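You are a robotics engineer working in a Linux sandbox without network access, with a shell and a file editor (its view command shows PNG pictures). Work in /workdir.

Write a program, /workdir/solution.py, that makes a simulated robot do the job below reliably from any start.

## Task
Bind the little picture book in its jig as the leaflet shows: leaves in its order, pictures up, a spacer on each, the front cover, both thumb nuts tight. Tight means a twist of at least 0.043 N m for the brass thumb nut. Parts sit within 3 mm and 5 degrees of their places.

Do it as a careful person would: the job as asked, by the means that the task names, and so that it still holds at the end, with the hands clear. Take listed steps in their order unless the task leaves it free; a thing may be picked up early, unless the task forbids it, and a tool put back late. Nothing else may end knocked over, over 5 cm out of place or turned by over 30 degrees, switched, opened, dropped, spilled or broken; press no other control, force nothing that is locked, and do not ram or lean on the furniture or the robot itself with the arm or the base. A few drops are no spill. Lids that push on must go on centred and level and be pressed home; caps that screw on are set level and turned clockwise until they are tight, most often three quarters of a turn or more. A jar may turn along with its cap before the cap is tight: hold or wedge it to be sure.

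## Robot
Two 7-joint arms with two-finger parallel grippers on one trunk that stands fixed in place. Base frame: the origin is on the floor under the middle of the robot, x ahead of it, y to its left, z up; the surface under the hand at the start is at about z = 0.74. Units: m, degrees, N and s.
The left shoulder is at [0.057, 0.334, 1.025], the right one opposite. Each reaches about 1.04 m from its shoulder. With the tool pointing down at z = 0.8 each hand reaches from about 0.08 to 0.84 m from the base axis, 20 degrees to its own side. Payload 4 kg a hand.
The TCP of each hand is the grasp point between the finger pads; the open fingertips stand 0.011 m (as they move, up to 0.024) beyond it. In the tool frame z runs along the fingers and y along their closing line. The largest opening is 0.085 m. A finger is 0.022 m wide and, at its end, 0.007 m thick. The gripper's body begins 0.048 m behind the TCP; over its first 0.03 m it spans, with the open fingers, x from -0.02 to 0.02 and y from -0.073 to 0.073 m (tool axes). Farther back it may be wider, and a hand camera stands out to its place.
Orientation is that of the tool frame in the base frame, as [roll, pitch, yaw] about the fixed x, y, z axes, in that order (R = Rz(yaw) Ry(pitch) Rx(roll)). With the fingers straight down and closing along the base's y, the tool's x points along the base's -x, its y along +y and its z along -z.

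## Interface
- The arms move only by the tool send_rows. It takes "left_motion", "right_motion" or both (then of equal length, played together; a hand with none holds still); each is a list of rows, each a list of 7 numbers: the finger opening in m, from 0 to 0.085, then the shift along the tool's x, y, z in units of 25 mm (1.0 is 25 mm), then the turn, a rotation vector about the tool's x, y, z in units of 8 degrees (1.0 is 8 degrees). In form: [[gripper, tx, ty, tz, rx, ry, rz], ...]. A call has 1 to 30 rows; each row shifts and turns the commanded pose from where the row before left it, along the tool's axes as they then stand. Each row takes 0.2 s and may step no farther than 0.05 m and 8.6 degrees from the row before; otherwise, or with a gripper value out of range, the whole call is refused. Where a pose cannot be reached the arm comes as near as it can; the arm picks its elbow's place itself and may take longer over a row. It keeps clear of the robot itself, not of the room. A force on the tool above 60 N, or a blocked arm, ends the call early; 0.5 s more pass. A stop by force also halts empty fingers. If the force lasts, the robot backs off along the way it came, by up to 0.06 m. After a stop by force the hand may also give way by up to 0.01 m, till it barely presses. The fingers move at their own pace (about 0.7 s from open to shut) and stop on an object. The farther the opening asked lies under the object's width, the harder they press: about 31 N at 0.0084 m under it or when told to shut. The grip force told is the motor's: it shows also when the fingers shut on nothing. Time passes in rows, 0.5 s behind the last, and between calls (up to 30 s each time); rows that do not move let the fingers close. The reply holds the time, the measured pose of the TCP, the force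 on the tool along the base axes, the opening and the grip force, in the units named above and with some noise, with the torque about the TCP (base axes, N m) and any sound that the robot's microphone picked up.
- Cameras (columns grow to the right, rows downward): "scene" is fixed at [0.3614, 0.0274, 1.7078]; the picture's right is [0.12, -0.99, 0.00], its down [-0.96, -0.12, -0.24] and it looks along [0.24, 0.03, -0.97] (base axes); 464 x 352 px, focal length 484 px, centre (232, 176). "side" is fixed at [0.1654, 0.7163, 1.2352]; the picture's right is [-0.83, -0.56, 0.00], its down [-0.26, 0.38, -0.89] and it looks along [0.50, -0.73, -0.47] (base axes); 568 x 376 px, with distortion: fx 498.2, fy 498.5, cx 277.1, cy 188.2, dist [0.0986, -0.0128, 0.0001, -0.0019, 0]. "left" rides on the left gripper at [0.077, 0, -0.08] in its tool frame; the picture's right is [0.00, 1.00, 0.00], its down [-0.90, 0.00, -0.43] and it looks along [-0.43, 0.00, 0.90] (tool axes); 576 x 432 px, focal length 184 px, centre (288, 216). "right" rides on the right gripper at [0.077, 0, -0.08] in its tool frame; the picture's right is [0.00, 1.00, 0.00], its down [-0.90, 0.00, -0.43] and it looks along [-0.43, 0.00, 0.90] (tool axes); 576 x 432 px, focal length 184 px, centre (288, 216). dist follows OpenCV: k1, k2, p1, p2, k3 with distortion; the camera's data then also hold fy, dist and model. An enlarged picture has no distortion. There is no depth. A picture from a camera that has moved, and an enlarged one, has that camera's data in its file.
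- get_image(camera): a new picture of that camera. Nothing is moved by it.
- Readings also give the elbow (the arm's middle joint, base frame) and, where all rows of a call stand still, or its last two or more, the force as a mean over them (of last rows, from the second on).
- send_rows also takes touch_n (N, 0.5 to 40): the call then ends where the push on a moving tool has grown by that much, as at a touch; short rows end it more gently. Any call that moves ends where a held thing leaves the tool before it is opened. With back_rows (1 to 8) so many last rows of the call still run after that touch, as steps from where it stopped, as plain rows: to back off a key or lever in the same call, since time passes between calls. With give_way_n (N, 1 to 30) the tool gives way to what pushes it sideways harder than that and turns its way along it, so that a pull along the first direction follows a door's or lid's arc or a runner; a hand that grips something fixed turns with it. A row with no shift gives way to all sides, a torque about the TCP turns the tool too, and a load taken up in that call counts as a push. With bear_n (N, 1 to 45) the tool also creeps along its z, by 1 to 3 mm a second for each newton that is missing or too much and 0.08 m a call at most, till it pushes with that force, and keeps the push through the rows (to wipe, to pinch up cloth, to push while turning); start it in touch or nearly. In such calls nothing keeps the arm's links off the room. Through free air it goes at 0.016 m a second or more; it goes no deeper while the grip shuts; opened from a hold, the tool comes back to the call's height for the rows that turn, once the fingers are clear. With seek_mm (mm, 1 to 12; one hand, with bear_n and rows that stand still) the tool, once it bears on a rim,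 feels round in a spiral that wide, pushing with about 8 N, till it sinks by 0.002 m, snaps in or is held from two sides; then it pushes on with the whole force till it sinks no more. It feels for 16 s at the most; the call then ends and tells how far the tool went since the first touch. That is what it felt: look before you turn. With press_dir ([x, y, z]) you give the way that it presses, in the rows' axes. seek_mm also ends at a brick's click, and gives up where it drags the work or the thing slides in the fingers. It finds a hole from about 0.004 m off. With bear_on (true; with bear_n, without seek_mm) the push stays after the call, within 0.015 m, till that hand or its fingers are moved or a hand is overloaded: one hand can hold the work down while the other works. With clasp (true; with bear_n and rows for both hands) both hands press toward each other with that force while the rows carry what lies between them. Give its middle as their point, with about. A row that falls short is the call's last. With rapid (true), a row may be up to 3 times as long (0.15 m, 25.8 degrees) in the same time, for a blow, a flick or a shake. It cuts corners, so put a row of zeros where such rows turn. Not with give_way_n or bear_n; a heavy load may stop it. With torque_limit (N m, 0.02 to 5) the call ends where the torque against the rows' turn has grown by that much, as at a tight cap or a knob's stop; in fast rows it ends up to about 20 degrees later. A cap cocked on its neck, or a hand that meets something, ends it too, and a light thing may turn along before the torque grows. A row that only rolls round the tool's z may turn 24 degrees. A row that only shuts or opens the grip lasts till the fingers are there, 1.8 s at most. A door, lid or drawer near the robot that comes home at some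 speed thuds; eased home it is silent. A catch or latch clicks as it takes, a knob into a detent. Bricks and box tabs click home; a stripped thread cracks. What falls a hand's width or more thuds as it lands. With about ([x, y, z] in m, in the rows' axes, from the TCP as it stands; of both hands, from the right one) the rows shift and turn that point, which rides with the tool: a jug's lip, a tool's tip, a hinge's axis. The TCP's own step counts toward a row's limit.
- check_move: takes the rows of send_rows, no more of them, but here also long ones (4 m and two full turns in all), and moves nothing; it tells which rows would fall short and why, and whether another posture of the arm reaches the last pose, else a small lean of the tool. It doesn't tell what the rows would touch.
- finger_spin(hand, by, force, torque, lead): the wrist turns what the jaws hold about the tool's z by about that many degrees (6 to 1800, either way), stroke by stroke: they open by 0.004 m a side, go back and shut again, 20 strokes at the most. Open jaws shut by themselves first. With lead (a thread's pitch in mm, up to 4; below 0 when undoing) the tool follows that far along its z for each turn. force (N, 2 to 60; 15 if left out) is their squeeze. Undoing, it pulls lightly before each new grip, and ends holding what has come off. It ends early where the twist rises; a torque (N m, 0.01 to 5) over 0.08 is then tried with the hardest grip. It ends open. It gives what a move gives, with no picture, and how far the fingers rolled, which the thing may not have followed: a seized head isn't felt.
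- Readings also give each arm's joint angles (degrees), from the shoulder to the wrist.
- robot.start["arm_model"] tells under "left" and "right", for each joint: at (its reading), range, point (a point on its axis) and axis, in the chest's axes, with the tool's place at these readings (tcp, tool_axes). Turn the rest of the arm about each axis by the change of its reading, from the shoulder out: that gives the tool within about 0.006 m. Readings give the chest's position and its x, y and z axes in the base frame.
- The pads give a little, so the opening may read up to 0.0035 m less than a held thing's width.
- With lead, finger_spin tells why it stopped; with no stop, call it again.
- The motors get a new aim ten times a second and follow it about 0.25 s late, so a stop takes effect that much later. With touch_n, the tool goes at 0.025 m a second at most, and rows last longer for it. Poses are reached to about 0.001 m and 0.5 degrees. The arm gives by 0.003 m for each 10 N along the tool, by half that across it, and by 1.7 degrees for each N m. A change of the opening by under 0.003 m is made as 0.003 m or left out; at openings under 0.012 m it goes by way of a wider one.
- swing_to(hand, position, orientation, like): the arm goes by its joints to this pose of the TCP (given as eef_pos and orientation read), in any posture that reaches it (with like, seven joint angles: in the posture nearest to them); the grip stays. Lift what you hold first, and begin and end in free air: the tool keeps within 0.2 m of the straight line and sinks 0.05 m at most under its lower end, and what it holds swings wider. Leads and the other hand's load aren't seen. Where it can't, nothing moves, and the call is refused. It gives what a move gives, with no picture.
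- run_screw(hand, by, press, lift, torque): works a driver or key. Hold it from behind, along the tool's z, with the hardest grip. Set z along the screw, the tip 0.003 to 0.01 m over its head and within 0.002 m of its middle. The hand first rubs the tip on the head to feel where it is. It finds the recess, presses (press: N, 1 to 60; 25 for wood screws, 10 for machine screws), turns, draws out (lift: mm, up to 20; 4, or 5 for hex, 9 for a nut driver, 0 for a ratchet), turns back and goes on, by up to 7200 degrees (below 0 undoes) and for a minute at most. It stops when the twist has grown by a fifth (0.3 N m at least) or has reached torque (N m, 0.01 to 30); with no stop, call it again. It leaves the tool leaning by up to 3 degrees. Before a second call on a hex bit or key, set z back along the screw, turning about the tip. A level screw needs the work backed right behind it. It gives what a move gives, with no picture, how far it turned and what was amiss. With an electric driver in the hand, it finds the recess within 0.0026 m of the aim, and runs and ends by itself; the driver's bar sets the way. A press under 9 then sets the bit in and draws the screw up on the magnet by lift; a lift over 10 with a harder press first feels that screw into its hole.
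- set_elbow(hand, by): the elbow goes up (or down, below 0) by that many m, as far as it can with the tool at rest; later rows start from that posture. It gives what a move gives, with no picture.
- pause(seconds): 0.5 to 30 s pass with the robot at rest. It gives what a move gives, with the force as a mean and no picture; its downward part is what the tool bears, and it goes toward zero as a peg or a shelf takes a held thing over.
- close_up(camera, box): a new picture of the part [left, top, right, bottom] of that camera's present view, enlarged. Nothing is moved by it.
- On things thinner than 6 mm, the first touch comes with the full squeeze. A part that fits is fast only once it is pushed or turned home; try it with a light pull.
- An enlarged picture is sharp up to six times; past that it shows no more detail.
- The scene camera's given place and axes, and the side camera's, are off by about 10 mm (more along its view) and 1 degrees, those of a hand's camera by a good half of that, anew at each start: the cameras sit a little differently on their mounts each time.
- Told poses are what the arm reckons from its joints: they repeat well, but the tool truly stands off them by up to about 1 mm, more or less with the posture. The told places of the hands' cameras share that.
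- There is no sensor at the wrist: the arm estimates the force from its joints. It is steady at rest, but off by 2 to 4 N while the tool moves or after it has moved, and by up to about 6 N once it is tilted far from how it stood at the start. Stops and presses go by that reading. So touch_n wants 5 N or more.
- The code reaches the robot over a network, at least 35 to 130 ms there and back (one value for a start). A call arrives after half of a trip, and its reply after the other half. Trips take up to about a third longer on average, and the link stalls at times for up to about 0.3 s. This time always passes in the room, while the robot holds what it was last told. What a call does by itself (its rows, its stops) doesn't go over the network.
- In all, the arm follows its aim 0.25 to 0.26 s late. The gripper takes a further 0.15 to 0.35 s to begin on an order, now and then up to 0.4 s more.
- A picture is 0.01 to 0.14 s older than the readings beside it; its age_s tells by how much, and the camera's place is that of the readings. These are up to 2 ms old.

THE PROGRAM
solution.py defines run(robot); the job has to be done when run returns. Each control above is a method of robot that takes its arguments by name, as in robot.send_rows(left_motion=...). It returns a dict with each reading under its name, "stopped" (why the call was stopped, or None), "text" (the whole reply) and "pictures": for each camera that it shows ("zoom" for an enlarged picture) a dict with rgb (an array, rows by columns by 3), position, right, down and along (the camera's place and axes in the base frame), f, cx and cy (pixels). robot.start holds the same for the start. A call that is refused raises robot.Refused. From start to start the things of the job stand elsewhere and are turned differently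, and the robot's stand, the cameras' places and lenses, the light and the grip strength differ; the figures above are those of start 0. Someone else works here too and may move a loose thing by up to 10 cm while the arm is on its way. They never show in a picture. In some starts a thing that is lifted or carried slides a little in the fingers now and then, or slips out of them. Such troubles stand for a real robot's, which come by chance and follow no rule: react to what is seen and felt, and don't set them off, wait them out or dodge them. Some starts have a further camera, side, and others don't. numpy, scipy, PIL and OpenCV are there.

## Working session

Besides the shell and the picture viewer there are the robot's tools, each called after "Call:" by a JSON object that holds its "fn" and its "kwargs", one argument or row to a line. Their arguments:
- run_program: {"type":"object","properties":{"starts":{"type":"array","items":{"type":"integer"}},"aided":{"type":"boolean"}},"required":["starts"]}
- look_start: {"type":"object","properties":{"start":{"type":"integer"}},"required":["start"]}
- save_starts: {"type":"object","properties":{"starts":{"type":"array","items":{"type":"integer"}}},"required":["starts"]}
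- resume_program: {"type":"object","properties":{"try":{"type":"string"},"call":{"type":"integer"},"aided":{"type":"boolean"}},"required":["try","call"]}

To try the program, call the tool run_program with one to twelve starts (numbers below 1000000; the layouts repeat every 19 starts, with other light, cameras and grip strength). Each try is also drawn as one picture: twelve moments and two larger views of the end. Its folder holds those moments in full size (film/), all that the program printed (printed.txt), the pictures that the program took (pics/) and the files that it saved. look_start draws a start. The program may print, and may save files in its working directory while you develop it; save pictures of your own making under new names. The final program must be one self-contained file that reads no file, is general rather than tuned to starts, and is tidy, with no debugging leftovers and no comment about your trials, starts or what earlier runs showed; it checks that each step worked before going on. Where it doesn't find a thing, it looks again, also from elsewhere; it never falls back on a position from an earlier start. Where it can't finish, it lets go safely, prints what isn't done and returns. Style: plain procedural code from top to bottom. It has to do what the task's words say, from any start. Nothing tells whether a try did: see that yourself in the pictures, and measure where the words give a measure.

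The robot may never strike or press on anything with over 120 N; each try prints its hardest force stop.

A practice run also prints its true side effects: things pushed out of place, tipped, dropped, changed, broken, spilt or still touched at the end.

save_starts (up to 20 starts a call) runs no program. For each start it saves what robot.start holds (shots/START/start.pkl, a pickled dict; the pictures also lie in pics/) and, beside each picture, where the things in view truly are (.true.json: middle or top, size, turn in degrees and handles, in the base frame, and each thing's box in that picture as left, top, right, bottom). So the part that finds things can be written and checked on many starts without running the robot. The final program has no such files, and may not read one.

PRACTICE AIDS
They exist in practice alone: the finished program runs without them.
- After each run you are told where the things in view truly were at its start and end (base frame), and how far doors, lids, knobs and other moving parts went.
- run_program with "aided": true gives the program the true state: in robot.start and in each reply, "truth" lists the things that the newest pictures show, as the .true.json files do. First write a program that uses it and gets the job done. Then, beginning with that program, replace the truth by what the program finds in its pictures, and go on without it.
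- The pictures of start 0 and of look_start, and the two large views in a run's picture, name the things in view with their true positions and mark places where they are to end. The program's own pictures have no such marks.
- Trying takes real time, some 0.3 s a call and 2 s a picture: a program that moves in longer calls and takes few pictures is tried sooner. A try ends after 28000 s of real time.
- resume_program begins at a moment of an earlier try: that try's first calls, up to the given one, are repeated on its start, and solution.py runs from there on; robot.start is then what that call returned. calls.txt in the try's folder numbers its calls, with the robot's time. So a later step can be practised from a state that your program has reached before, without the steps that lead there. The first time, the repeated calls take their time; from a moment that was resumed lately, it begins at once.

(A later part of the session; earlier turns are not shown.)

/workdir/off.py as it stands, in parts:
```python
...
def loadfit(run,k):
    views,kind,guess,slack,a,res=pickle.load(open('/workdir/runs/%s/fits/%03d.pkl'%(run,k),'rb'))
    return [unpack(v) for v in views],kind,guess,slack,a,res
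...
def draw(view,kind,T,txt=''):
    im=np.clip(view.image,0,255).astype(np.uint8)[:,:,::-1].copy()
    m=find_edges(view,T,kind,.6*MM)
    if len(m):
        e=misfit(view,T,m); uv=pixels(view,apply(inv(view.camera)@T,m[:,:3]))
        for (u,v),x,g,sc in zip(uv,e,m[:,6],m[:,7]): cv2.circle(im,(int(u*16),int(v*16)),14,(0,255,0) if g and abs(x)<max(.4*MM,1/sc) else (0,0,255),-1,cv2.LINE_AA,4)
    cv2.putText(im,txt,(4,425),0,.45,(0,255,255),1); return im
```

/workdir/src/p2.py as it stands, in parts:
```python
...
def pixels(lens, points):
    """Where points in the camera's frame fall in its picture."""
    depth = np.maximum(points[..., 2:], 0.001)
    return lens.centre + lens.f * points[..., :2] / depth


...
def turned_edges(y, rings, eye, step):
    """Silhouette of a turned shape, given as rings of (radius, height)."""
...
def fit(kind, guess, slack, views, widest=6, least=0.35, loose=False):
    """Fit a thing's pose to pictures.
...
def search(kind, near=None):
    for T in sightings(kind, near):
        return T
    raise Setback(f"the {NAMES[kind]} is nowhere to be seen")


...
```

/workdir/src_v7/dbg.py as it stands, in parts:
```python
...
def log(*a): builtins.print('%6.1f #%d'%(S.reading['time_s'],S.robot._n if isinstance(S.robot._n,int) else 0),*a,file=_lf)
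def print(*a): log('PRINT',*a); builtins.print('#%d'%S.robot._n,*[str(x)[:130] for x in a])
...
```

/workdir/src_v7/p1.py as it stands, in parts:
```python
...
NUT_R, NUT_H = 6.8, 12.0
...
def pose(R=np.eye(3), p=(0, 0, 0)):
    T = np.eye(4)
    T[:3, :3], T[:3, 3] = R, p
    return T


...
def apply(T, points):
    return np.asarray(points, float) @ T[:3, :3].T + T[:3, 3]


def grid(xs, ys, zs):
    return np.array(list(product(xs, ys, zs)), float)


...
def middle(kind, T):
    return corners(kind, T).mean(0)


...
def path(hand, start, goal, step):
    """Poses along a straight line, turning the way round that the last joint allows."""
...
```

```bash
cd /workdir/runs/041_start129 && grep "TQ\| TR \|NUT gap\|PRINT\|NUTZ\|RESEAT\|nut_on_post\|fit_top" log.txt | sed 's/(\[0.59[^)]*),//' | cut -c1-190 | awk '/TQ/{printf "%s ", $0; next} / TR /{$1="";$2="";print; next} {print}'
```

```text
 441.7 #7 fit002 fit_top cover q 1.00 n 231 (760.5 -12.5 779.2|-0.3 0.2 90.4) d (-0.1 -0.2 -0.5|-0.3 0.2 0.4) jig: (-0.1 -0.2 17.5|-0.3 0.2 0.4)
 462.4 #24 NUTZ (776.2 -9.4 791.0|0.1 -0.1 68.0)
 470.6 #33 NUTZ (780.9 -12.0 789.0|-0.2 -0.1 68.2)
 474.4 #34 TQ [0.48, -0.55, 0.04] [0.21, -0.2, 0.04]   TR [ ([0.78, -0.013, 0.795], 83.0, 0), ([0.76, -0.06, 0.775], -90.0, 0)]
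 489.0 #46 fit009 nut_on_post nut q 0.59 n 127 (780.7 -12.7 789.4|0.0 -0.0 -0.0) d (0.5 -0.6 2.4|0.0 -0.0 -0.0) jig: (-0.6 -20.5 27.7|0.0 -0.0 -90.0)
 489.0 #46 NUT gap 5.65
 505.2 #57 fit010 nut_on_post nut q 0.65 n 140 (780.8 -12.4 789.5|0.0 -0.0 0.0) d (0.1 0.2 0.1|0.0 -0.0 0.0) jig: (-0.4 -20.6 27.7|0.0 -0.0 -90.0)
 505.2 #57 NUT gap 5.71
 512.2 #61 TQ [0.46, -0.28, 0.13] [0.46, -0.2, 0.13]   TR [ ([0.779, -0.013, 0.795], -13.0, 0), ([0.76, -0.06, 0.775], -90.0, 0)]
 524.7 #67 TQ [0.22, -0.26, 0.02] [0.27, -0.33, 0.05]   TR [ ([0.779, -0.012, 0.794], -103.0, 0), ([0.759, -0.059, 0.775], -90.0, 0)]
 536.2 #73 TQ [0.2, -0.07, 0.08] [0.27, -0.52, 0.13]   TR [ ([0.78, -0.013, 0.794], 160.0, 0), ([0.76, -0.06, 0.775], -90.0, 0)]
 547.6 #79 TQ [-0.12, -0.07, -0.12] [0.42, -0.22, 0.09]   TR [ ([0.78, -0.013, 0.794], 65.0, 0), ([0.76, -0.06, 0.775], -90.0, 0)]
 558.9 #85 TQ [0.34, -0.23, -0.03] [0.18, -0.19, 0.0]   TR [ ([0.78, -0.013, 0.794], -30.0, 0), ([0.76, -0.06, 0.775], -90.0, 0)]
 570.6 #91 TQ [0.35, 0.0, 0.09] [0.59, -0.53, 0.31]   TR [ ([0.779, -0.013, 0.794], -126.0, 0), ([0.759, -0.06, 0.775], -90.0, 0)]
 584.4 #103 fit011 nut_on_post nut q 0.64 n 138 (779.5 -12.6 788.4|0.0 -0.0 0.0) d (-1.3 -0.1 -1.0|0.0 -0.0 0.0) jig: (-0.5 -19.3 26.7|0.0 -0.0 -90.0)
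 584.4 #103 NUT gap 4.68
 591.9 #107 TQ [0.29, -0.15, 0.15] [0.26, -0.41, 0.0]   TR [ ([0.779, -0.013, 0.793], 138.0, 0), ([0.759, -0.06, 0.775], -90.0, 0)]
 603.8 #113 TQ [0.2, -0.29, -0.1] [0.63, -0.15, 0.22]   TR [ ([0.779, -0.013, 0.793], 43.0, 0), ([0.759, -0.06, 0.775], -90.0, 0)]
 615.1 #119 TQ [0.27, -0.11, 0.1] [0.19, -0.2, 0.1]   TR [ ([0.779, -0.013, 0.793], -54.0, 0), ([0.759, -0.06, 0.775], -90.0, 0)]
 629.1 #125 TQ [0.41, -0.24, 0.05] [0.52, -0.2, 0.06]   TR [ ([0.778, -0.013, 0.793], -147.0, 1), ([0.759, -0.06, 0.775], -90.0, 0)]
 641.3 #131 TQ [0.26, -0.32, -0.06] [0.56, -0.16, 0.1]   TR [ ([0.779, -0.013, 0.793], 117.0, 0), ([0.759, -0.06, 0.775], -90.0, 0)]
 652.6 #137 TQ [0.29, -0.12, 0.13] [0.27, -0.26, 0.03]   TR [ ([0.779, -0.013, 0.792], 20.0, 0), ([0.759, -0.06, 0.775], -90.0, 0)]
 665.8 #149 fit012 nut_on_post nut q 0.65 n 141 (779.2 -13.0 788.2|-0.0 -0.0 0.0) d (-0.3 -0.4 -0.3|-0.0 -0.0 0.0) jig: (-0.9 -19.0 26.4|-0.0 -0.0 -90.0)
 665.8 #149 NUT gap 4.43
 674.1 #153 TQ [0.29, -0.26, 0.0] [0.46, -0.35, 0.03]   TR [ ([0.779, -0.013, 0.792], -75.0, 0), ([0.759, -0.06, 0.775], -90.0, 0)]
 688.4 #159 TQ [0.2, -0.33, -0.15] [0.32, -0.28, 0.02]   TR [ ([0.779, -0.013, 0.792], -172.0, 0), ([0.759, -0.061, 0.775], -90.0, 0)]
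 700.4 #165 TQ [0.33, -0.38, -0.05] [0.56, -0.49, 0.18]   TR [ ([0.779, -0.013, 0.792], 92.0, 0), ([0.759, -0.061, 0.775], -90.0, 0)]
 713.0 #171 TQ [0.29, -0.22, -0.09] [0.32, -0.44, 0.04]   TR [ ([0.778, -0.013, 0.791], -3.0, 0), ([0.759, -0.061, 0.775], -90.0, 0)]
 724.9 #177 TQ [0.53, -0.08, 0.1] [0.32, -0.07, -0.13]   TR [ ([0.778, -0.013, 0.791], -99.0, 0), ([0.759, -0.061, 0.775], -90.0, 0)]
 736.2 #183 TQ [0.37, -0.36, -0.09] [0.37, -0.21, 0.0]   TR [ ([0.778, -0.013, 0.791], 164.0, 0), ([0.759, -0.061, 0.775], -90.0, 0)]
 750.1 #195 fit013 nut_on_post nut q 0.62 n 133 (778.8 -12.7 788.0|0.0 -0.0 0.0) d (-0.4 0.3 -0.2|0.0 -0.0 0.0) jig: (-0.7 -18.6 26.2|0.0 -0.0 -90.0)
 750.1 #195 NUT gap 4.18
 757.8 #199 TQ [0.5, -0.36, -0.08] [0.35, -0.2, -0.03]   TR [ ([0.778, -0.013, 0.791], 76.0, 0), ([0.759, -0.061, 0.775], -90.0, 0)]
 769.9 #205 TQ [0.27, -0.35, -0.12] [0.37, -0.45, 0.15]   TR [ ([0.778, -0.013, 0.791], -24.0, 0), ([0.759, -0.061, 0.775], -90.0, 0)]
 781.5 #211 TQ [0.13, -0.17, 0.03] [0.34, -0.61, 0.07]   TR [ ([0.778, -0.013, 0.791], -120.0, 1), ([0.759, -0.061, 0.775], -90.0, 1)]
 792.8 #217 TQ [0.22, -0.29, -0.13] [0.29, -0.18, -0.01]   TR [ ([0.78, -0.013, 0.79], -180.0, 0), ([0.759, -0.06, 0.775], -90.0, 0)]
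 805.6 #223 TQ [0.42, -0.14, 0.01] [0.42, -0.25, 0.02]   TR [ ([0.78, -0.013, 0.79], -180.0, 2), ([0.76, -0.06, 0.775], -90.0, 2)]
 818.2 #229 TQ [0.57, -0.29, 0.01] [0.16, -0.2, -0.05]   TR [ ([0.783, -0.013, 0.791], -180.0, 7), ([0.761, -0.06, 0.778], -90.0, 7)]
 833.1 #241 fit014 nut_on_post nut q 0.55 n 118 (779.8 -12.7 787.1|0.0 -0.0 -0.0) d (1.0 0.0 -0.9|0.0 -0.0 -0.0) jig: (-0.6 -19.6 25.3|0.0 -0.0 -90.0)
 833.1 #241 NUT gap 3.32
 840.2 #245 TQ [0.09, -0.04, -0.02] [0.52, -0.16, 0.09]   TR [ ([0.78, -0.013, 0.79], -180.0, 1), ([0.76, -0.06, 0.775], -90.0, 1)]
 852.0 #251 TQ [0.42, -0.37, -0.07] [0.42, -0.26, 0.05]   TR [ ([0.78, -0.013, 0.79], 180.0, 0), ([0.759, -0.06, 0.775], -90.0, 0)]
 867.5 #263 fit015 nut_on_post nut q 0.62 n 134 (779.7 -12.3 786.6|0.0 -0.0 0.0) d (-0.1 0.4 -0.5|0.0 -0.0 0.0) jig: (-0.3 -19.5 24.8|0.0 -0.0 -90.0)
 867.5 #263 NUT gap 2.80
 874.6 #273 fit017 fit_top cover q 1.00 n 238 (760.4 -12.7 779.2|-0.3 0.3 90.3) d (0.1 -1.2 -0.4|-0.3 0.3 -0.2) jig: (0.1 -1.2 17.6|-0.3 0.3 -0.2)
 894.3 #290 NUTZ (735.8 -12.3 791.2|0.2 0.1 32.9)
 901.7 #298 NUTZ (740.5 -12.8 791.3|-0.2 -0.2 32.9)
 901.7 #299 fit024 fit_top cover q 0.46 n 50 (760.2 -11.2 778.7|-1.2 0.1 90.2) d (1.8 -1.5 -1.0|-1.2 0.1 -0.3) jig: (1.8 -1.5 17.0|-1.2 0.1 -0.3)
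 903.1 #301 fit025 fit_top cover q 0.51 n 55 (760.1 -11.2 779.3|-1.2 0.1 90.2) d (-0.0 0.1 0.6|-0.0 -0.0 -0.0) jig: (1.7 -1.4 17.6|-1.2 0.1 -0.3)
 909.9 #309 NUTZ (734.7 -12.1 791.1|0.1 0.1 32.4)
 916.8 #317 NUTZ (739.1 -12.3 788.9|-0.1 -0.0 33.1)
 920.6 #318 TQ [0.07, -0.31, 0.03] [0.44, -0.24, 0.2]   TR [([0.739, -0.013, 0.795], 128.0, 0), ([0.779, -0.013, 0.79], -180.0, 0), ([0.759, -0.06, 0.775], -90.0, 0)]
 933.9 #330 fit030 nut_on_post nut q 0.60 n 130 (739.4 -12.8 789.2|0.0 0.0 -0.0) d (0.3 -0.2 2.3|0.0 0.0 -0.0) jig: (-0.2 19.7 27.6|0.0 0.0 -90.4)
 933.9 #330 NUT gap 5.59
 949.9 #341 fit031 nut_on_post nut q 0.67 n 144 (739.4 -12.8 789.4|0.0 0.0 -0.0) d (-0.0 0.0 0.1|0.0 0.0 -0.0) jig: (-0.2 19.7 27.7|0.0 0.0 -90.4)
 949.9 #341 NUT gap 5.71
 957.1 #345 TQ [0.39, -0.2, 0.01] [0.51, -0.28, 0.06]   TR [([0.739, -0.013, 0.795], 32.0, 0), ([0.779, -0.013, 0.79], -180.0, 0), ([0.759, -0.06, 0.775], -90.0, 0)]
 970.0 #351 TQ [0.1, -0.35, 0.04] [0.43, -0.14, 0.0]   TR [([0.739, -0.013, 0.794], -63.0, 0), ([0.779, -0.013, 0.79], -180.0, 0), ([0.759, -0.06, 0.775], -90.0, 0)]
 981.8 #357 TQ [0.27, -0.03, 0.05] [0.71, 0.13, 0.15]   TR [([0.739, -0.014, 0.794], -159.0, 0), ([0.779, -0.013, 0.79], -180.0, 0), ([0.759, -0.06, 0.775], -90.0, 0)]
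 992.9 #363 TQ [0.43, 0.1, 0.08] [0.13, -0.2, 0.0]   TR [([0.739, -0.014, 0.794], 105.0, 0), ([0.779, -0.013, 0.79], -179.0, 0), ([0.759, -0.061, 0.775], -90.0, 0)]
1005.6 #369 TQ [0.5, -0.21, 0.06] [0.56, -0.39, 0.04]   TR [([0.738, -0.014, 0.794], 11.0, 0), ([0.778, -0.013, 0.79], -179.0, 0), ([0.759, -0.061, 0.775], -90.0, 0)]
1016.9 #375 TQ [0.12, 0.07, 0.12] [0.39, -0.08, 0.1]   TR [([0.738, -0.014, 0.794], -87.0, 0), ([0.778, -0.013, 0.79], -179.0, 0), ([0.759, -0.061, 0.775], -90.0, 0)]
1029.1 #387 fit032 nut_on_post nut q 0.67 n 144 (738.5 -13.3 788.3|0.0 0.0 -0.0) d (-0.9 -0.5 -1.1|0.0 0.0 -0.0) jig: (-0.7 20.7 26.6|0.0 0.0 -90.4)
1029.1 #387 NUT gap 4.62
1036.9 #391 TQ [0.22, -0.11, 0.06] [0.39, -0.36, 0.23]   TR [([0.738, -0.013, 0.793], 177.0, 1), ([0.778, -0.013, 0.791], -179.0, 1), ([0.758, -0.06, 0.775], -90.0, 1)]
1050.0 #397 TQ [0.11, -0.4, -0.15] [0.39, -0.25, -0.04]   TR [([0.738, -0.014, 0.793], 81.0, 0), ([0.778, -0.013, 0.79], -179.0, 0), ([0.759, -0.061, 0.775], -90.0, 0)]
1061.6 #403 TQ [0.32, -0.24, -0.02] [0.14, -0.45, 0.0]   TR [([0.738, -0.014, 0.793], -16.0, 0), ([0.778, -0.013, 0.79], -179.0, 0), ([0.759, -0.061, 0.775], -90.0, 0)]
1073.0 #409 TQ [0.26, -0.22, 0.12] [0.24, -0.11, 0.04]   TR [([0.738, -0.014, 0.793], -113.0, 1), ([0.778, -0.013, 0.791], -179.0, 1), ([0.758, -0.061, 0.775], -89.0, 1)]
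1085.5 #415 TQ [0.24, -0.1, 0.08] [0.51, -0.37, 0.16]   TR [([0.738, -0.014, 0.793], 155.0, 1), ([0.778, -0.013, 0.791], -179.0, 1), ([0.758, -0.061, 0.775], -89.0, 1)]
1096.8 #421 TQ [0.16, -0.18, 0.07] [0.28, -0.19, -0.08]   TR [([0.738, -0.014, 0.792], 56.0, 0), ([0.778, -0.013, 0.791], -179.0, 0), ([0.758, -0.061, 0.775], -89.0, 0)]
1109.4 #433 fit033 nut_on_post nut q 0.62 n 133 (737.9 -13.6 786.7|0.0 0.0 0.0) d (-0.5 -0.3 -1.5|0.0 0.0 0.0) jig: (-1.1 21.2 25.1|0.0 0.0 -90.4)
1109.4 #433 NUT gap 3.10
1116.4 #437 TQ [0.34, -0.24, 0.07] [0.36, -0.27, 0.0]   TR [([0.738, -0.014, 0.792], -40.0, 1), ([0.778, -0.013, 0.791], -179.0, 1), ([0.758, -0.061, 0.775], -89.0, 1)]
1129.0 #443 TQ [0.08, -0.32, -0.07] [0.44, -0.19, 0.06]   TR [([0.737, -0.014, 0.792], -134.0, 1), ([0.777, -0.013, 0.791], -179.0, 1), ([0.758, -0.061, 0.775], -89.0, 1)]
1141.0 #449 TQ [0.14, -0.11, 0.03] [0.37, -0.13, 0.08]   TR [([0.737, -0.014, 0.792], 127.0, 1), ([0.777, -0.013, 0.792], -179.0, 2), ([0.758, -0.061, 0.775], -89.0, 2)]
1153.2 #455 TQ [0.46, -0.23, 0.05] [0.49, -0.31, 0.17]   TR [([0.738, -0.014, 0.791], 32.0, 0), ([0.778, -0.013, 0.791], -179.0, 0), ([0.758, -0.061, 0.775], -89.0, 0)]
1165.6 #461 TQ [0.29, 0.01, 0.11] [0.32, -0.33, 0.02]   TR [([0.737, -0.014, 0.791], -62.0, 2), ([0.777, -0.013, 0.792], -179.0, 2), ([0.758, -0.061, 0.775], -89.0, 2)]
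1176.9 #467 TQ [0.21, -0.41, 0.03] [0.26, -0.4, 0.16]   TR [([0.737, -0.014, 0.791], -161.0, 2), ([0.777, -0.013, 0.791], -179.0, 1), ([0.758, -0.061, 0.775], -89.0, 1)]
1189.1 #479 fit034 nut_on_post nut q 0.66 n 142 (737.9 -13.6 786.0|0.0 0.0 -0.0) d (-0.0 -0.0 -0.7|0.0 0.0 -0.0) jig: (-1.1 21.2 24.4|0.0 0.0 -90.4)
1189.1 #479 NUT gap 2.36
1196.2 #483 TQ [0.33, -0.02, 0.09] [0.51, -0.25, 0.14]   TR [([0.738, -0.014, 0.791], 103.0, 0), ([0.778, -0.013, 0.79], -179.0, 0), ([0.758, -0.061, 0.775], -89.0, 0)]
1208.1 #489 TQ [0.2, -0.09, 0.1] [0.63, -0.19, 0.18]   TR [([0.738, -0.014, 0.791], 10.0, 0), ([0.778, -0.013, 0.791], -179.0, 0), ([0.758, -0.061, 0.775], -89.0, 0)]
1219.5 #495 TQ [0.39, -0.24, 0.18] [0.35, -0.36, 0.11]   TR [([0.738, -0.014, 0.79], -88.0, 0), ([0.778, -0.013, 0.791], -179.0, 0), ([0.758, -0.061, 0.775], -89.0, 0)]
1231.3 #501 TQ [0.27, -0.18, 0.11] [0.38, -0.19, 0.07]   TR [([0.738, -0.014, 0.79], -135.0, 0), ([0.778, -0.014, 0.79], -179.0, 0), ([0.759, -0.061, 0.775], -89.0, 0)]
1243.1 #507 TQ [0.26, -0.01, 0.11] [0.25, -0.18, 0.07]   TR [([0.738, -0.014, 0.79], -135.0, 0), ([0.778, -0.014, 0.79], -179.0, 0), ([0.759, -0.061, 0.775], -89.0, 0)]
1255.1 #513 TQ [0.06, -0.1, 0.13] [0.49, -0.41, 0.15]   TR [([0.738, -0.014, 0.79], -135.0, 0), ([0.778, -0.014, 0.79], -179.0, 0), ([0.759, -0.061, 0.775], -89.0, 0)]
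1269.0 #525 fit035 nut_on_post nut q 0.62 n 133 (738.1 -13.7 784.7|0.0 0.0 -0.0) d (0.1 -0.1 -1.3|0.0 0.0 -0.0) jig: (-1.1 21.1 23.1|0.0 0.0 -90.4)
1269.0 #525 NUT gap 1.06
1276.2 #535 fit037 fit_top cover q 1.00 n 230 (757.7 -13.3 779.3|-0.3 0.1 89.8) d (-0.5 1.0 -0.2|-0.3 0.1 -1.0) jig: (-0.5 1.0 17.8|-0.3 0.1 -1.0)
```

```bash
cd /workdir && cat > /tmp/m.py <<'E'
exec(open('/workdir/off.py').read())
ims=[]
for k in (10,13,15,35):
    views,kind,guess,slack,a,res=loadfit('041_start129',k)
    col=[]
    for v in views:
        im=draw(v,kind,res,str(k)); u,w=pixels(v,apply(inv(v.camera),middle('nut',res)[None]))[0].astype(int)
        im=cv2.copyMakeBorder(im,100,100,100,100,0)[w+10:w+190,u-10:u+210]
        col.append(cv2.resize(im,None,fx=2,fy=2))
    ims.append(np.vstack(col))
cv2.imwrite('/tmp/a.png',np.hstack(ims))
E
python3 /tmp/m.py
```

```text
(no output)
```

View /tmp/a.png

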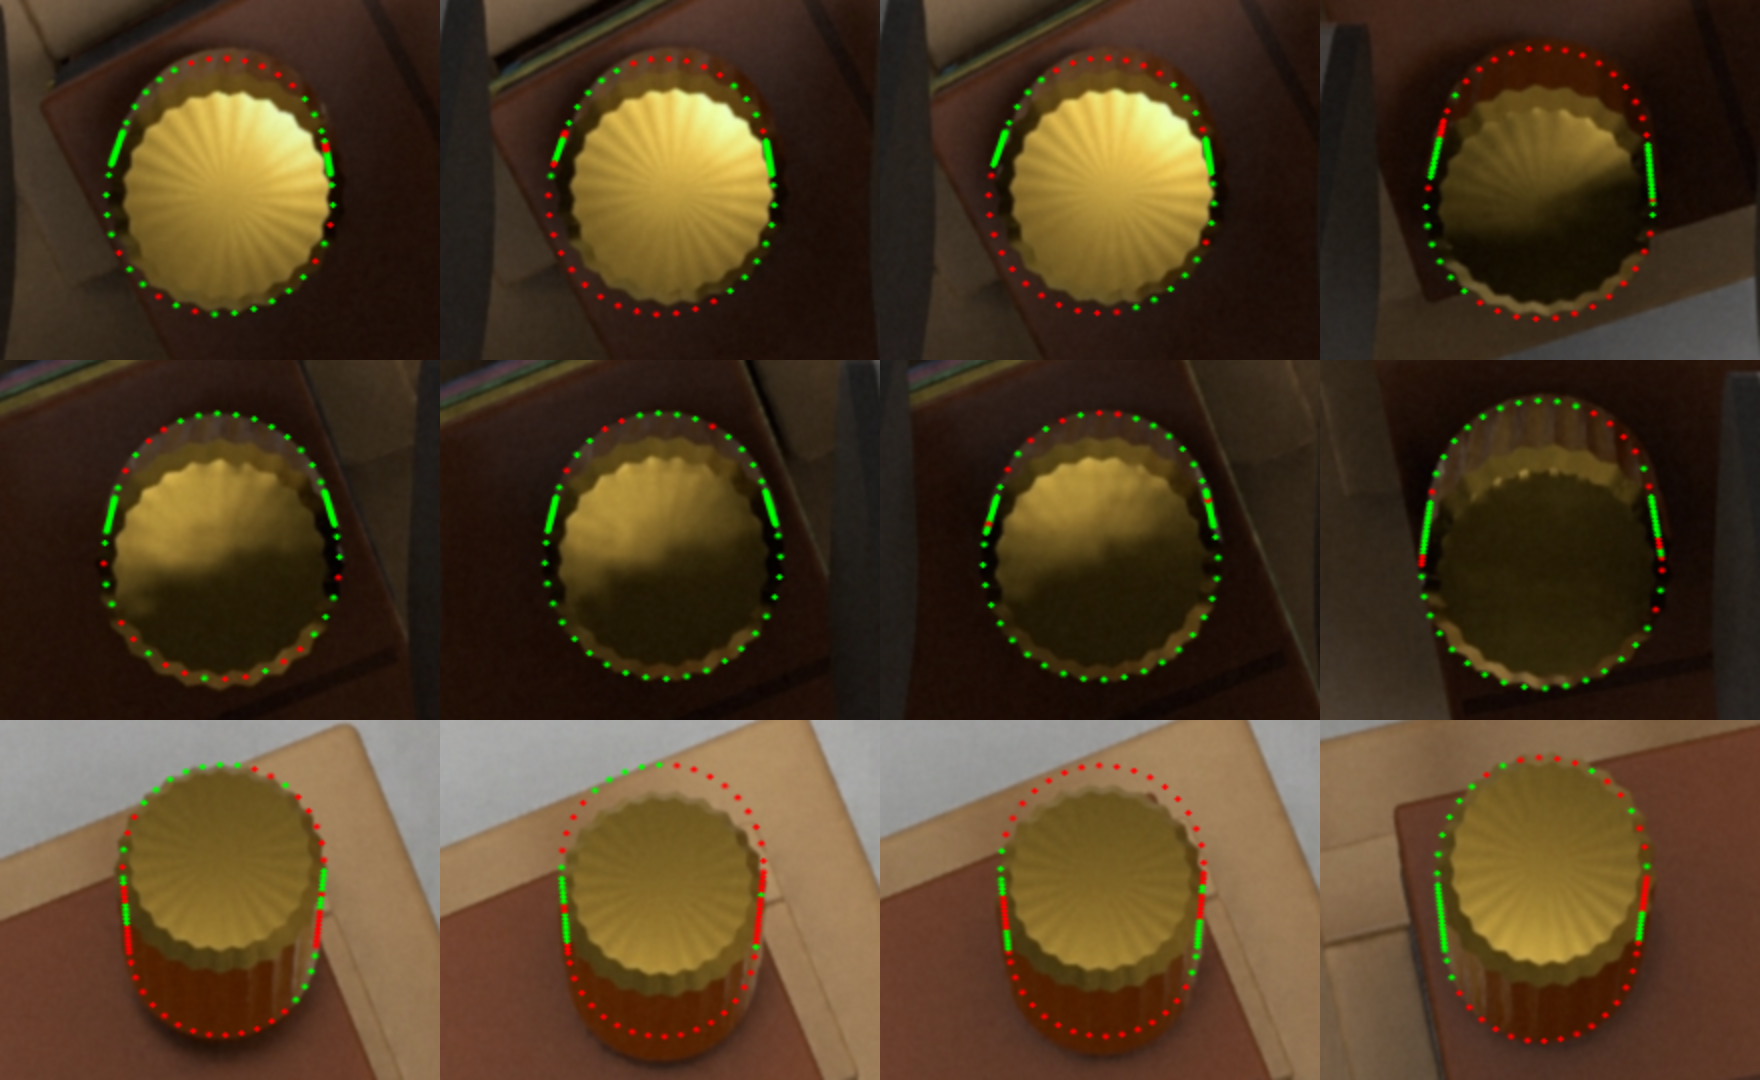

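```bash
cd /workdir && cat > /tmp/n.py <<'E'
exec(open('/workdir/off.py').read())
import re
from multiprocessing import Pool
_out=outlines; MODE=[0]
def outlines(kind,eye):
    if kind=='nut' and MODE[0]:
        rings=((MODE[0],NUT_H-1),(MODE[0]-1,NUT_H))
        return [(turned_edges(0,rings,eye,.6),grid((-4,0,4),(-4,0,4),(2,6)))]
    return _out(kind,eye)
def one(run):
    rows={}
    for l in open('/workdir/runs/%s/log.txt'%run):
        m=re.search(r'fit(\d+) nut_on_post nut q (\S+).*jig: \((\S+) (\S+) (\S+)\|',l)
        if m and len(rows.get(0,[]))<14:
            views,kind,guess,slack,a,res=loadfit(run,int(m.group(1)))
            z0=res[2,3]*1e3-float(m.group(5))+22
            for j,(mode,loose,n) in enumerate(((0,False,3),(6.7,True,3),(6.7,True,2))):
                if n==2 and len(views)==2: continue
                MODE[0]=mode
                r=fit(kind,guess,(2,2,6,.1,.1,.1) if j else slack,views[:n],widest=4,loose=loose); rows.setdefault(j,[]).append('%5.1f(%2d)'%(r.pose[2,3]*1e3-z0,min(99,r.quality*100)))
    return run+'\n'+'\n'.join('   '+' '.join(v) for v in rows.values())
runs=sorted(os.path.basename(d) for d in glob.glob('/workdir/runs/039_*')+glob.glob('/workdir/runs/04[01]_*'))
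with Pool(2) as p:
    for s in p.map(one,runs): print(s)
E
time python3 /tmp/n.py
```

```text
039_start100
     4.6(68)   5.0(78)   3.4(73)   1.8(76)   0.3(71)   4.5(63)   4.8(66)   3.0(61)   1.7(61)   0.2(62)
     4.9(66)   4.8(63)   3.2(70)   1.7(66)  -0.0(66)   4.9(63)   5.3(66)   3.5(69)   1.9(73)   0.6(72)
039_start101
     4.9(59)   5.0(75)   3.9(57)   2.0(61)   0.2(61)   4.7(60)   4.8(63)   3.6(59)   1.5(65)  -0.0(61)
     4.6(59)   4.9(66)   3.4(57)   1.3(56)  -0.2(68)   5.2(62)   5.1(65)   3.8(63)   2.0(67)   0.3(66)
039_start102
     5.9(80)   5.8(87)   4.3(88)   2.7(80)   1.0(76)   3.3( 0)   5.1(71)   5.5(68)   4.1(79)   2.6(79)   0.7(70)
     5.2(58)   5.9(55)   4.4(56)   2.6(61)   1.1(62)   3.3( 0)   5.1(61)   5.3(59)   4.1(63)   2.1(61)   0.2(61)
039_start103
     5.5(68)   5.9(77)   4.3(66)   2.6(77)   1.8(58)   5.3(61)   5.4(64)   3.7(63)   2.2(63)   0.8(60)
     5.7(61)   5.8(59)   3.7(62)   2.4(63)   1.0(61)   5.9(68)   5.8(59)   4.2(66)   2.4(56)   0.8(56)
039_start104
     5.2(76)   5.1(61)   2.7(63)   2.2(62)   0.2(68)   3.8(59)   4.4(63)   2.8(60)   0.6(59)  -0.7(60)
     5.1(62)   4.7(54)   2.5(58)   1.6(65)  -0.0(69)   4.3(62)   4.8(59)   3.3(63)   0.9(61)  -0.4(54)
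039_start105
     5.6(83)   4.9(81)   3.7(81)   2.0(77)   1.4(73)   0.4(77)   5.3(81)   5.2(75)   3.6(72)   2.3(72)   0.7(70)
     5.8(58)   5.1(62)   3.7(75)   2.0(69)   0.5(62)  -0.4(69)   5.4(55)   4.8(72)   3.6(62)   2.1(58)   0.7(58)
039_start106
     5.0(72)   5.2(76)   3.9(68)   1.4(69)  -0.0(65)   4.6(63)   4.3(63)   3.2(55)   1.1(61)  -0.0(60)
     5.2(58)   5.1(62)   3.9(56)   1.4(63)  -0.0(58)   4.7(54)   4.8(63)   3.5(59)   1.2(58)   0.3(55)
039_start107
     5.0(84)   5.2(84)   3.4(86)   2.1(79)   0.5(75)   2.6(18)   4.5(73)   5.2(66)   3.2(68)   1.6(76)   0.5(71)
     5.1(50)   5.4(61)   3.5(56)   2.2(61)   0.5(63)   3.3( 0)   4.8(52)   4.6(54)   3.2(56)   1.3(61)   0.1(58)
039_start108
     5.3(66)   5.6(68)   3.4(67)   1.9(68)   0.4(61)   4.2(58)   4.7(60)   3.3(61)   1.6(58)   0.4(61)
     4.7(63)   4.9(62)   2.7(52)   0.9(54)  -0.6(61)   4.7(65)   4.9(58)   3.6(69)   1.6(65)   0.5(58)
039_start109
     4.1(72)   4.6(73)   3.1(70)   1.5(68)   0.1(68)   3.3( 0)   3.7(59)   4.5(64)   2.6(61)   1.5(61)   0.1(59)
     4.4(61)   4.3(63)   2.8(63)   1.3(69)  -0.2(69)   3.3( 0)   4.4(65)   4.7(62)   3.0(66)   1.8(73)  -0.4(51)
039_start110
     6.0(81)   6.4(65)   5.3(77)   5.4(76)   2.9(79)   0.9(85)   0.7(73)   5.5(71)   5.2(58)   4.1(64)   2.9(65)   1.8(70)   1.3(64)
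     6.6(63)   6.6(59)   4.6(63)   3.9(63)   2.5(68)   1.3(65)   1.3(63)   5.3(55)   5.5(63)   4.4(59)   3.0(58)   2.2(61)   1.2(61)
039_start111
     5.7(68)   5.4(75)   4.5(72)   2.8(73)   1.6(74)   3.3( 0)   5.2(62)   5.7(59)   4.0(62)   2.6(66)   1.0(61)
     6.1(58)   5.2(66)   4.3(62)   2.7(61)   1.5(69)   3.3( 0)   6.0(63)   5.9(56)   3.9(62)   2.9(65)   1.1(62)
040_start112
     4.7(59)   4.4(71)   3.0(75)   1.5(70)   0.2(63)   3.3( 0)   4.1(60)   4.3(59)   2.7(61)   0.9(55)  -0.4(55)
     4.6(58)   4.2(63)   2.7(66)   1.4(58)  -0.3(59)   3.3( 0)   4.7(68)   4.6(61)   3.1(63)   1.2(69)  -0.3(69)
040_start113
     4.5(61)   4.5(75)   3.7(62)   1.9(65)   0.2(64)   4.4(58)   4.6(64)   2.7(61)   0.9(62)  -0.4(58)
     4.4(59)   4.3(62)   3.5(52)   1.4(58)  -0.3(63)   4.7(66)   5.1(59)   3.1(56)   1.5(61)  -0.1(56)
040_start114
     4.5(67)   4.6(73)   2.7(77)   1.0(71)   0.2(66)   4.5(61)   4.2(65)   2.6(67)   1.4(63)  -0.0(62)
     4.3(62)   4.4(65)   2.7(65)   0.7(56)  -0.1(68)   5.1(68)   4.9(65)   2.9(59)   1.6(59)   0.5(65)
040_start115

040_start116
     4.4(69)   4.7(79)   3.2(76)   1.6(78)   0.3(75)   4.4(62)   4.9(65)   3.1(63)   1.7(64)   0.3(63)
     4.3(55)   4.6(63)   3.2(62)   1.7(59)   0.0(70)   4.6(52)   5.5(59)   3.3(61)   2.2(66)   0.8(58)
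040_start117
     5.2(74)   5.5(79)   3.8(77)   2.1(86)   1.0(80)   5.2(72)   5.0(77)   3.5(68)   2.3(75)   0.9(77)
     5.2(54)   5.6(58)   3.7(62)   2.2(61)   1.1(61)   5.4(59)   5.0(61)   3.1(58)   2.2(68)   0.9(63)
040_start118
     5.4(71)   5.4(81)   4.1(84)   2.6(80)   0.9(82)   4.9(73)   5.0(76)   3.4(69)   1.8(77)   0.4(68)
     5.1(54)   5.5(65)   4.3(55)   2.8(63)   1.0(61)   5.0(63)   5.0(58)   3.5(59)   1.7(61)   0.0(59)
040_start119
     4.9(71)   4.5(70)   3.3(68)   1.6(75)   0.7(65)   4.4(61)   4.7(63)   3.3(61)   1.6(67)   0.3(61)
     4.9(68)   4.4(66)   2.9(69)   1.2(70)   0.2(63)   5.0(65)   5.0(70)   2.9(59)   1.9(63)  -0.2(61)
040_start120
     4.9(74)   5.3(77)   3.6(75)   2.0(75)   0.5(65)   4.9(61)   4.9(68)   3.7(65)   2.0(65)   0.8(56)
     4.6(61)   5.1(62)   3.6(63)   1.8(68)   0.5(61)   5.2(63)   5.2(58)   4.2(65)   2.3(66)   1.0(61)
040_start121
     3.3( 0)   5.2(80)   5.2(82)   3.5(81)   2.3(81)   1.0(72)   5.3(77)   5.4(65)   3.5(71)   2.0(75)   0.9(73)
     3.3( 0)   5.3(59)   5.2(62)   3.6(62)   2.5(66)   0.9(61)   5.2(63)   5.4(61)   3.5(63)   2.1(58)   1.0(65)
040_start124
     6.2(86)   5.8(83)   4.9(91)   3.9(79)   2.6(88)   1.8(75)   5.3(73)   5.7(77)   4.2(80)   2.3(73)   1.1(76)
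     6.3(61)   6.0(66)   4.6(72)   3.2(76)   2.8(72)   0.9(75)   5.3(56)   5.5(69)   4.1(58)   2.2(62)   1.1(63)
040_start129
     5.7(77)   6.2(75)   6.7(79)   4.7(79)   3.6(78)   3.7(78)   3.2(68)   2.4(75)   3.3(77)   3.3(65)   2.7(79)   2.5(72)   2.0(79)   3.2(79)
     6.5(59)   6.6(63)   5.0(65)   3.7(66)   2.7(72)   1.6(63)   1.1(52)   2.3(62)   1.3(72)   2.8(68)   3.1(63)   2.1(63)   1.4(54)   1.6(66)
041_start129
     5.7(58)   5.6(64)   4.7(62)   4.4(64)   4.2(60)   3.3(55)   2.7(61)   5.6(59)   5.7(68)   4.6(65)   3.2(64)   2.4(60)   1.1(61)
     6.1(62)   5.9(58)   3.8(62)   2.6(56)   1.9(56)   1.1(58)   1.2(61)   6.1(56)   5.9(59)   4.6(59)   2.8(58)   2.1(53)   1.0(55)
     6.0(55)   6.2(62)   3.7(68)   4.0(69)   3.0(68)   2.0(61)   1.8(68)   6.1(56)   5.0(61)   4.3(56)   2.2(59)   1.7(58)   0.6(62)
real	0m15.558s
user	0m27.233s
sys	0m0.546s
```

```bash
cd /workdir && cat > /tmp/n2.py <<'E'
exec(open('/workdir/off.py').read())
import re
from multiprocessing import Pool
_out=outlines; MODE=[0]
def outlines(kind,eye):
    if kind=='nut' and MODE[0]:
        return [(turned_edges(0,MODE[0],eye,.6),grid((-4,0,4),(-4,0,4),(2,6)))]
    return _out(kind,eye)
data=[]
for run in sorted(os.path.basename(d) for d in glob.glob('/workdir/runs/03[89]_*')+glob.glob('/workdir/runs/04[01]_*')):
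    if run=='040_start129': continue
    seq=[];lean=0
    for l in list(open('/workdir/runs/%s/log.txt'%run))+['PLAN nut (x, 0, 0,']:
        if 'PLAN nut' in l:
            exp=[4.6,4.6,3.3,2.05,.77,0,0] if lean else [4.6,4.6,3.0,1.4,0]
            if len(seq)>=5 and len(seq)<=len(exp): data.extend((run,k,z0,e,lean) for (k,z0),e in zip(seq,exp))
            seq=[]; lean=int(l.split('(')[1].split(',')[2])
        m=re.search(r'fit(\d+) nut_on_post nut q (\S+) n \d+ \(\S+ \S+ (\S+)\|.*jig: \((\S+) (\S+) (\S+)\|',l)
        if m: seq.append((int(m.group(1)),float(m.group(3))-float(m.group(6))+22))
print(len(data))
def one(a):
    MODE[0],loose=a; E=[]
    for run,k,z0,e,lean in data:
        views,kind,guess,slack,_,res=loadfit(run,k)
        r=fit(kind,guess,(2,2,6,.1,.1,.1),views,widest=4,loose=loose); E.append((r.pose[2,3]*1e3-z0-e,r.quality,lean))
    E=np.array(E); s=str(a)
    for m in (E[:,2]==0,E[:,2]>0): s+='\n    err %.2f sd %.2f min %.1f max %.1f   q %.2f min %.2f'%(E[m,0].mean(),E[m,0].std(),E[m,0].min(),E[m,0].max(),E[m,1].mean(),E[m,1].min())
    return s
with Pool(2) as p:
    for s in p.map(one,[(0,False),(((6.7,11),(5.7,12)),True),(((6.5,11),(5.7,12)),True),(((6.5,11),(5.7,12)),False),(((6.3,11.2),),True),(((6.5,11),),True),(((6.6,10.7),(5.8,12)),True),(((6.6,11.3),(5.8,12.3)),True)]): print(s)
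E
time python3 /tmp/n2.py
```

```text
331
(0, False)
    err 0.40 sd 0.53 min -1.4 max 1.9   q 0.70 min 0.53
    err 1.25 sd 0.84 min -0.2 max 3.4   q 0.73 min 0.56
(((6.7, 11), (5.7, 12)), True)
    err 0.42 sd 0.51 min -1.2 max 1.5   q 0.62 min 0.49
    err 1.01 sd 0.64 min -0.5 max 2.4   q 0.63 min 0.49
(((6.5, 11), (5.7, 12)), True)
    err 0.65 sd 0.57 min -0.9 max 2.1   q 0.58 min 0.40
    err 1.61 sd 0.81 min -0.2 max 3.5   q 0.55 min 0.43
(((6.5, 11), (5.7, 12)), False)
    err 0.67 sd 0.58 min -0.9 max 2.2   q 0.56 min 0.38
    err 1.66 sd 0.98 min -0.6 max 3.6   q 0.51 min 0.33
(((6.3, 11.2),), True)
    err 0.75 sd 0.62 min -0.9 max 2.2   q 0.53 min 0.33
    err 1.95 sd 1.12 min -0.9 max 4.4   q 0.50 min 0.37
(((6.5, 11),), True)
    err 0.65 sd 0.57 min -1.0 max 1.9   q 0.55 min 0.40
    err 1.61 sd 0.81 min -0.2 max 3.5   q 0.55 min 0.43
(((6.6, 10.7), (5.8, 12)), True)
    err 0.67 sd 0.56 min -1.1 max 2.0   q 0.61 min 0.49
    err 1.63 sd 0.68 min -0.1 max 3.2   q 0.59 min 0.47
(((6.6, 11.3), (5.8, 12.3)), True)
    err 0.25 sd 0.54 min -1.5 max 1.5   q 0.60 min 0.43
    err 1.09 sd 0.68 min -0.6 max 2.6   q 0.59 min 0.46
real	1m10.964s
user	2m11.667s
sys	0m2.355s
```

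```bash
cd /workdir && sed -i 's/p.map(one,\[(0,False).*\]): print/p.map(one,[(((6.8,11),(5.8,12)),True),(((6.9,11),(5.9,12)),True),(((6.8,10.8),(5.8,12)),True),(((6.9,10.8),(5.9,12)),True)]): print/' /tmp/n2.py && python3 /tmp/n2.py
```

```text
331
(((6.8, 11), (5.8, 12)), True)
    err 0.29 sd 0.48 min -1.4 max 1.4   q 0.70 min 0.56
    err 0.63 sd 0.59 min -1.0 max 1.7   q 0.74 min 0.60
(((6.9, 11), (5.9, 12)), True)
    err 0.17 sd 0.47 min -1.6 max 1.4   q 0.76 min 0.57
    err 0.28 sd 0.61 min -1.7 max 1.3   q 0.85 min 0.69
(((6.8, 10.8), (5.8, 12)), True)
    err 0.50 sd 0.48 min -1.2 max 1.7   q 0.72 min 0.57
    err 0.82 sd 0.58 min -0.8 max 1.9   q 0.74 min 0.60
(((6.9, 10.8), (5.9, 12)), True)
    err 0.36 sd 0.47 min -1.4 max 1.6   q 0.76 min 0.57
    err 0.47 sd 0.61 min -1.5 max 1.5   q 0.85 min 0.69
```

```bash
cd /workdir && sed -i 's/((0,False,3),(6.7,True,3),(6.7,True,2))/((6.95,True,3),(6.9,True,3),(6.9,True,2))/; s/if j else slack//; s/^runs=.*/runs=["038_start86","038_start91","039_start105","039_start110","040_start124","040_start129","041_start129"]/' /tmp/n.py && python3 /tmp/n.py
```

```text
038_start86
     2.2(13)   2.0(13)   1.8(12)   4.6(15)   5.0(10)   4.4(94)   4.6(90)   3.2(81)   1.8(83)  -0.1(79)  -0.9(84)   3.3( 0)   3.3( 0)   3.3( 0)
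     2.1(13)   2.1(13)   1.9(11)   5.0(14)   3.0( 6)   4.6(88)   4.7(85)   3.3(79)   1.8(77)   0.1(78)  -0.8(79)   3.3( 0)   3.3( 0)   3.3( 0)
038_start91
     3.3( 0)   3.3( 0)   3.3( 0)   3.3( 0)   4.0(84)   3.5(73)   3.0(83)   0.0(71)   0.5(88)   0.1(93)   0.9(93)   3.3( 0)   2.9( 9)   3.3( 0)
     3.3( 0)   3.3( 0)   3.3( 0)   3.3( 0)   4.3(79)   3.7(72)   3.3(76)   0.4(69)   0.8(77)   0.4(86)   1.1(92)   3.7( 6)   3.3( 0)   3.3( 0)
039_start105
     5.0(95)   4.3(81)   3.0(81)   1.2(78)   0.6(77)  -0.7(76)   4.9(81)   4.9(70)   3.4(72)   1.8(74)   0.4(69)
     5.1(89)   4.4(80)   3.1(82)   1.3(77)   0.4(80)  -0.7(74)   5.0(79)   4.9(70)   3.4(70)   1.8(71)   0.4(67)
039_start110
     5.0(99)   5.5(86)   2.9(90)   2.4(92)   0.9(92)  -0.3(90)  -0.2(87)   5.2(99)   4.7(90)   3.5(91)   2.0(93)   1.2(88)   0.3(90)
     5.3(99)   5.6(83)   3.2(84)   2.7(86)   1.1(91)  -0.0(85)   0.1(81)   5.3(99)   4.9(86)   3.6(88)   2.1(90)   1.3(89)   0.4(91)
040_start124
     5.6(98)   5.2(93)   4.2(88)   3.2(86)   2.0(83)   1.1(84)   5.0(87)   5.4(79)   3.9(75)   1.9(78)   0.8(79)
     5.7(98)   5.3(92)   4.2(88)   3.3(86)   2.1(83)   1.1(85)   5.0(87)   5.4(79)   3.9(77)   2.0(77)   0.8(77)
040_start129
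     4.9(94)   5.3(89)   3.6(86)   2.2(87)   1.2(90)   0.2(81)  -0.6(81)   0.8(97)   0.1(79)   2.7(77)   1.4(99)   0.8(88)  -0.1(84)   0.5(84)
     5.2(90)   5.5(84)   3.8(84)   2.4(83)   1.5(88)   0.5(73)  -0.3(74)   1.1(91)   0.4(77)   2.6(72)   1.7(95)   1.0(83)   0.2(77)   0.7(75)
041_start129
     5.4(90)   5.4(82)   3.4(77)   2.5(93)   1.3(90)   0.3(96)   0.5(88)   5.3(97)   5.2(87)   4.0(89)   2.4(86)   1.7(78)   0.6(91)
     5.4(87)   5.4(82)   3.4(77)   2.5(86)   1.3(88)   0.4(94)   0.5(86)   5.3(95)   5.2(83)   4.0(83)   2.4(82)   1.7(77)   0.7(86)
     4.9(84)   5.1(78)   2.7(69)   2.9(82)   1.8(85)   0.7(89)   0.6(84)   5.2(93)   5.0(84)   3.6(84)   2.1(78)   1.1(71)   0.3(84)
```

```bash
cd /workdir && cat > /tmp/n3.py <<'E'
exec(open('/workdir/off.py').read())
import re
from multiprocessing import Pool
_out=outlines; MODE=[0]
def outlines(kind,eye):
    if kind=='nut' and MODE[0]:
        return [(turned_edges(0,MODE[0],eye,.6),grid((-4,0,4),(-4,0,4),(2,6)))]
    return _out(kind,eye)
data=[]
for run in sorted(os.path.basename(d) for d in glob.glob('/workdir/runs/039_*')+glob.glob('/workdir/runs/04[01]_*')):
    lean=0
    for l in open('/workdir/runs/%s/log.txt'%run):
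        if 'PLAN nut' in l: lean=int(l.split('(')[1].split(',')[2])
        m=re.search(r'fit(\d+) (in_hand|pick_nut) nut q (\S+)',l)
        if m and (m.group(2)=='in_hand' or float(m.group(3))>.2): data.append((run,int(m.group(1)),m.group(2),lean>0))
print(len(data))
def one(a):
    MODE[0],loose=a; E={}
    for run,k,fn,lean in data:
        views,kind,guess,slack,_,res=loadfit(run,k)
        r=fit(kind,guess,slack,views,widest=4 if fn=='in_hand' else 9,loose=loose); E.setdefault((fn,lean),[]).append((r.quality,norm((r.pose-guess)[:2,3])*1e3,len(r.edges),int(run[9:]),k))
    s=str(a)
    for key,e in E.items():
        e=np.array(e); s+='\n    %s n %d q %.2f  move %.2f max %.1f edges %.0f lowest %s'%(key,len(e),e[:,0].mean(),e[:,1].mean(),e[:,1].max(),e[:,2].mean(),' '.join('%.2f(%d/%d)'%(x[0],x[3],x[4]) for x in e[e[:,0].argsort()[:7]]))
    return s
with Pool(2) as p:
    for s in p.map(one,[(0,False),(0,True),(((6.95,0),(6.95,11),(5.95,12)),False),(((6.95,0),(6.95,11),(5.95,12)),True),(((6.95,11),(5.95,12)),True),(((6.95,11),(5.95,12)),False)]): print(s)
E
time python3 /tmp/n3.py
```

```text
222
(0, False)
    ('pick_nut', False) n 40 q 0.99  move 1.43 max 3.3 edges 72 lowest 0.96(105/153) 0.96(113/127) 0.97(101/140) 0.99(106/140) 0.99(107/147) 0.99(114/142) 0.99(109/189)
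    ('in_hand', False) n 129 q 0.91  move 0.25 max 1.5 edges 23 lowest 0.67(113/129) 0.75(106/129) 0.75(113/131) 0.79(102/241) 0.79(108/167) 0.79(112/132) 0.79(107/197)
    ('pick_nut', True) n 14 q 0.92  move 0.84 max 2.2 edges 66 lowest 0.89(129/885) 0.89(129/928) 0.89(129/916) 0.89(129/897) 0.89(129/947) 0.90(124/148) 0.90(129/858)
    ('in_hand', True) n 39 q 0.70  move 0.24 max 1.3 edges 20 lowest 0.00(129/918) 0.00(129/930) 0.00(129/887) 0.00(129/949) 0.00(129/860) 0.50(129/899) 0.63(129/948)
(0, True)
    ('pick_nut', False) n 40 q 0.99  move 1.43 max 3.3 edges 72 lowest 0.96(102/239) 0.97(105/153) 0.97(113/127) 0.97(112/170) 0.99(107/147) 0.99(101/140) 0.99(106/140)
    ('in_hand', False) n 129 q 0.91  move 0.26 max 1.5 edges 23 lowest 0.57(108/167) 0.71(113/129) 0.75(113/131) 0.79(102/241) 0.79(112/132) 0.79(112/130) 0.79(104/149)
    ('pick_nut', True) n 14 q 0.91  move 0.84 max 2.2 edges 66 lowest 0.88(129/858) 0.88(129/947) 0.89(129/885) 0.89(129/124) 0.89(129/928) 0.89(129/916) 0.89(129/897)
    ('in_hand', True) n 39 q 0.75  move 0.23 max 0.7 edges 19 lowest 0.42(129/899) 0.46(129/930) 0.48(129/918) 0.50(129/887) 0.52(129/949) 0.56(129/860) 0.63(110/143)
(((6.95, 0), (6.95, 11), (5.95, 12)), False)
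    ('pick_nut', False) n 40 q 1.00  move 1.39 max 3.3 edges 108 lowest 0.97(119/140) 0.98(106/140) 0.98(114/142) 0.98(112/170) 0.99(104/145) 0.99(108/165) 0.99(104/132)
    ('in_hand', False) n 129 q 0.95  move 0.28 max 1.6 edges 44 lowest 0.76(106/129) 0.77(113/129) 0.78(108/167) 0.80(114/131) 0.82(100/146) 0.84(100/144) 0.84(113/131)
    ('pick_nut', True) n 14 q 0.88  move 0.84 max 2.1 edges 95 lowest 0.81(129/947) 0.82(129/858) 0.82(129/897) 0.84(129/885) 0.84(129/916) 0.85(129/928) 0.85(129/124)
    ('in_hand', True) n 39 q 0.77  move 0.46 max 1.6 edges 37 lowest 0.22(129/918) 0.30(129/860) 0.31(129/949) 0.32(129/930) 0.38(129/887) 0.40(129/899) 0.66(129/898)
(((6.95, 0), (6.95, 11), (5.95, 12)), True)
    ('pick_nut', False) n 40 q 0.99  move 1.39 max 3.3 edges 107 lowest 0.96(114/142) 0.96(119/140) 0.97(106/140) 0.98(112/141) 0.98(112/170) 0.99(104/145) 0.99(107/147)
    ('in_hand', False) n 129 q 0.95  move 0.29 max 1.6 edges 44 lowest 0.73(108/167) 0.76(107/197) 0.78(106/129) 0.80(113/129) 0.82(107/199) 0.83(109/191) 0.83(109/193)
    ('pick_nut', True) n 14 q 0.88  move 0.84 max 2.1 edges 95 lowest 0.81(129/947) 0.82(129/858) 0.82(129/897) 0.83(129/928) 0.84(129/916) 0.84(129/885) 0.85(129/3)
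    ('in_hand', True) n 39 q 0.76  move 0.28 max 1.1 edges 37 lowest 0.46(129/949) 0.46(129/860) 0.46(129/930) 0.48(129/899) 0.58(129/887) 0.60(105/141) 0.60(129/898)
(((6.95, 11), (5.95, 12)), True)
    ('pick_nut', False) n 40 q 0.65  move 1.47 max 3.3 edges 47 lowest 0.62(101/140) 0.62(101/127) 0.62(107/147) 0.62(111/128) 0.62(109/189) 0.62(118/160) 0.62(124/162)
    ('in_hand', False) n 129 q 0.64  move 0.40 max 1.8 edges 30 lowest 0.48(113/129) 0.48(106/129) 0.48(121/188) 0.50(108/167) 0.50(109/176) 0.50(118/161) 0.50(108/169)
    ('pick_nut', True) n 14 q 0.93  move 0.84 max 2.1 edges 67 lowest 0.71(116/167) 0.76(105/139) 0.85(124/148) 0.85(129/18) 0.92(110/157) 1.00(110/142) 1.00(129/858)
    ('in_hand', True) n 39 q 0.82  move 0.30 max 0.7 edges 38 lowest 0.52(129/19) 0.54(116/168) 0.59(129/878) 0.61(105/140) 0.67(124/149) 0.67(116/171) 0.70(116/169)
(((6.95, 11), (5.95, 12)), False)
    ('pick_nut', False) n 40 q 0.64  move 1.46 max 3.3 edges 46 lowest 0.61(121/200) 0.62(100/155) 0.62(101/140) 0.62(101/127) 0.62(103/124) 0.62(107/195) 0.62(107/147)
    ('in_hand', False) n 129 q 0.60  move 0.39 max 1.8 edges 28 lowest 0.43(113/129) 0.48(108/169) 0.48(113/131) 0.48(108/167) 0.48(114/131) 0.50(116/181) 0.50(105/154)
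    ('pick_nut', True) n 14 q 0.91  move 0.84 max 2.1 edges 66 lowest 0.62(116/167) 0.69(105/139) 0.79(129/18) 0.82(124/148) 0.86(110/157) 0.99(129/124) 1.00(129/858)
    ('in_hand', True) n 39 q 0.70  move 0.29 max 0.9 edges 32 lowest 0.29(129/860) 0.31(129/887) 0.31(129/918) 0.33(129/930) 0.37(129/949) 0.37(129/899) 0.46(105/143)
real	0m23.007s
user	0m42.383s
sys	0m1.407s
```

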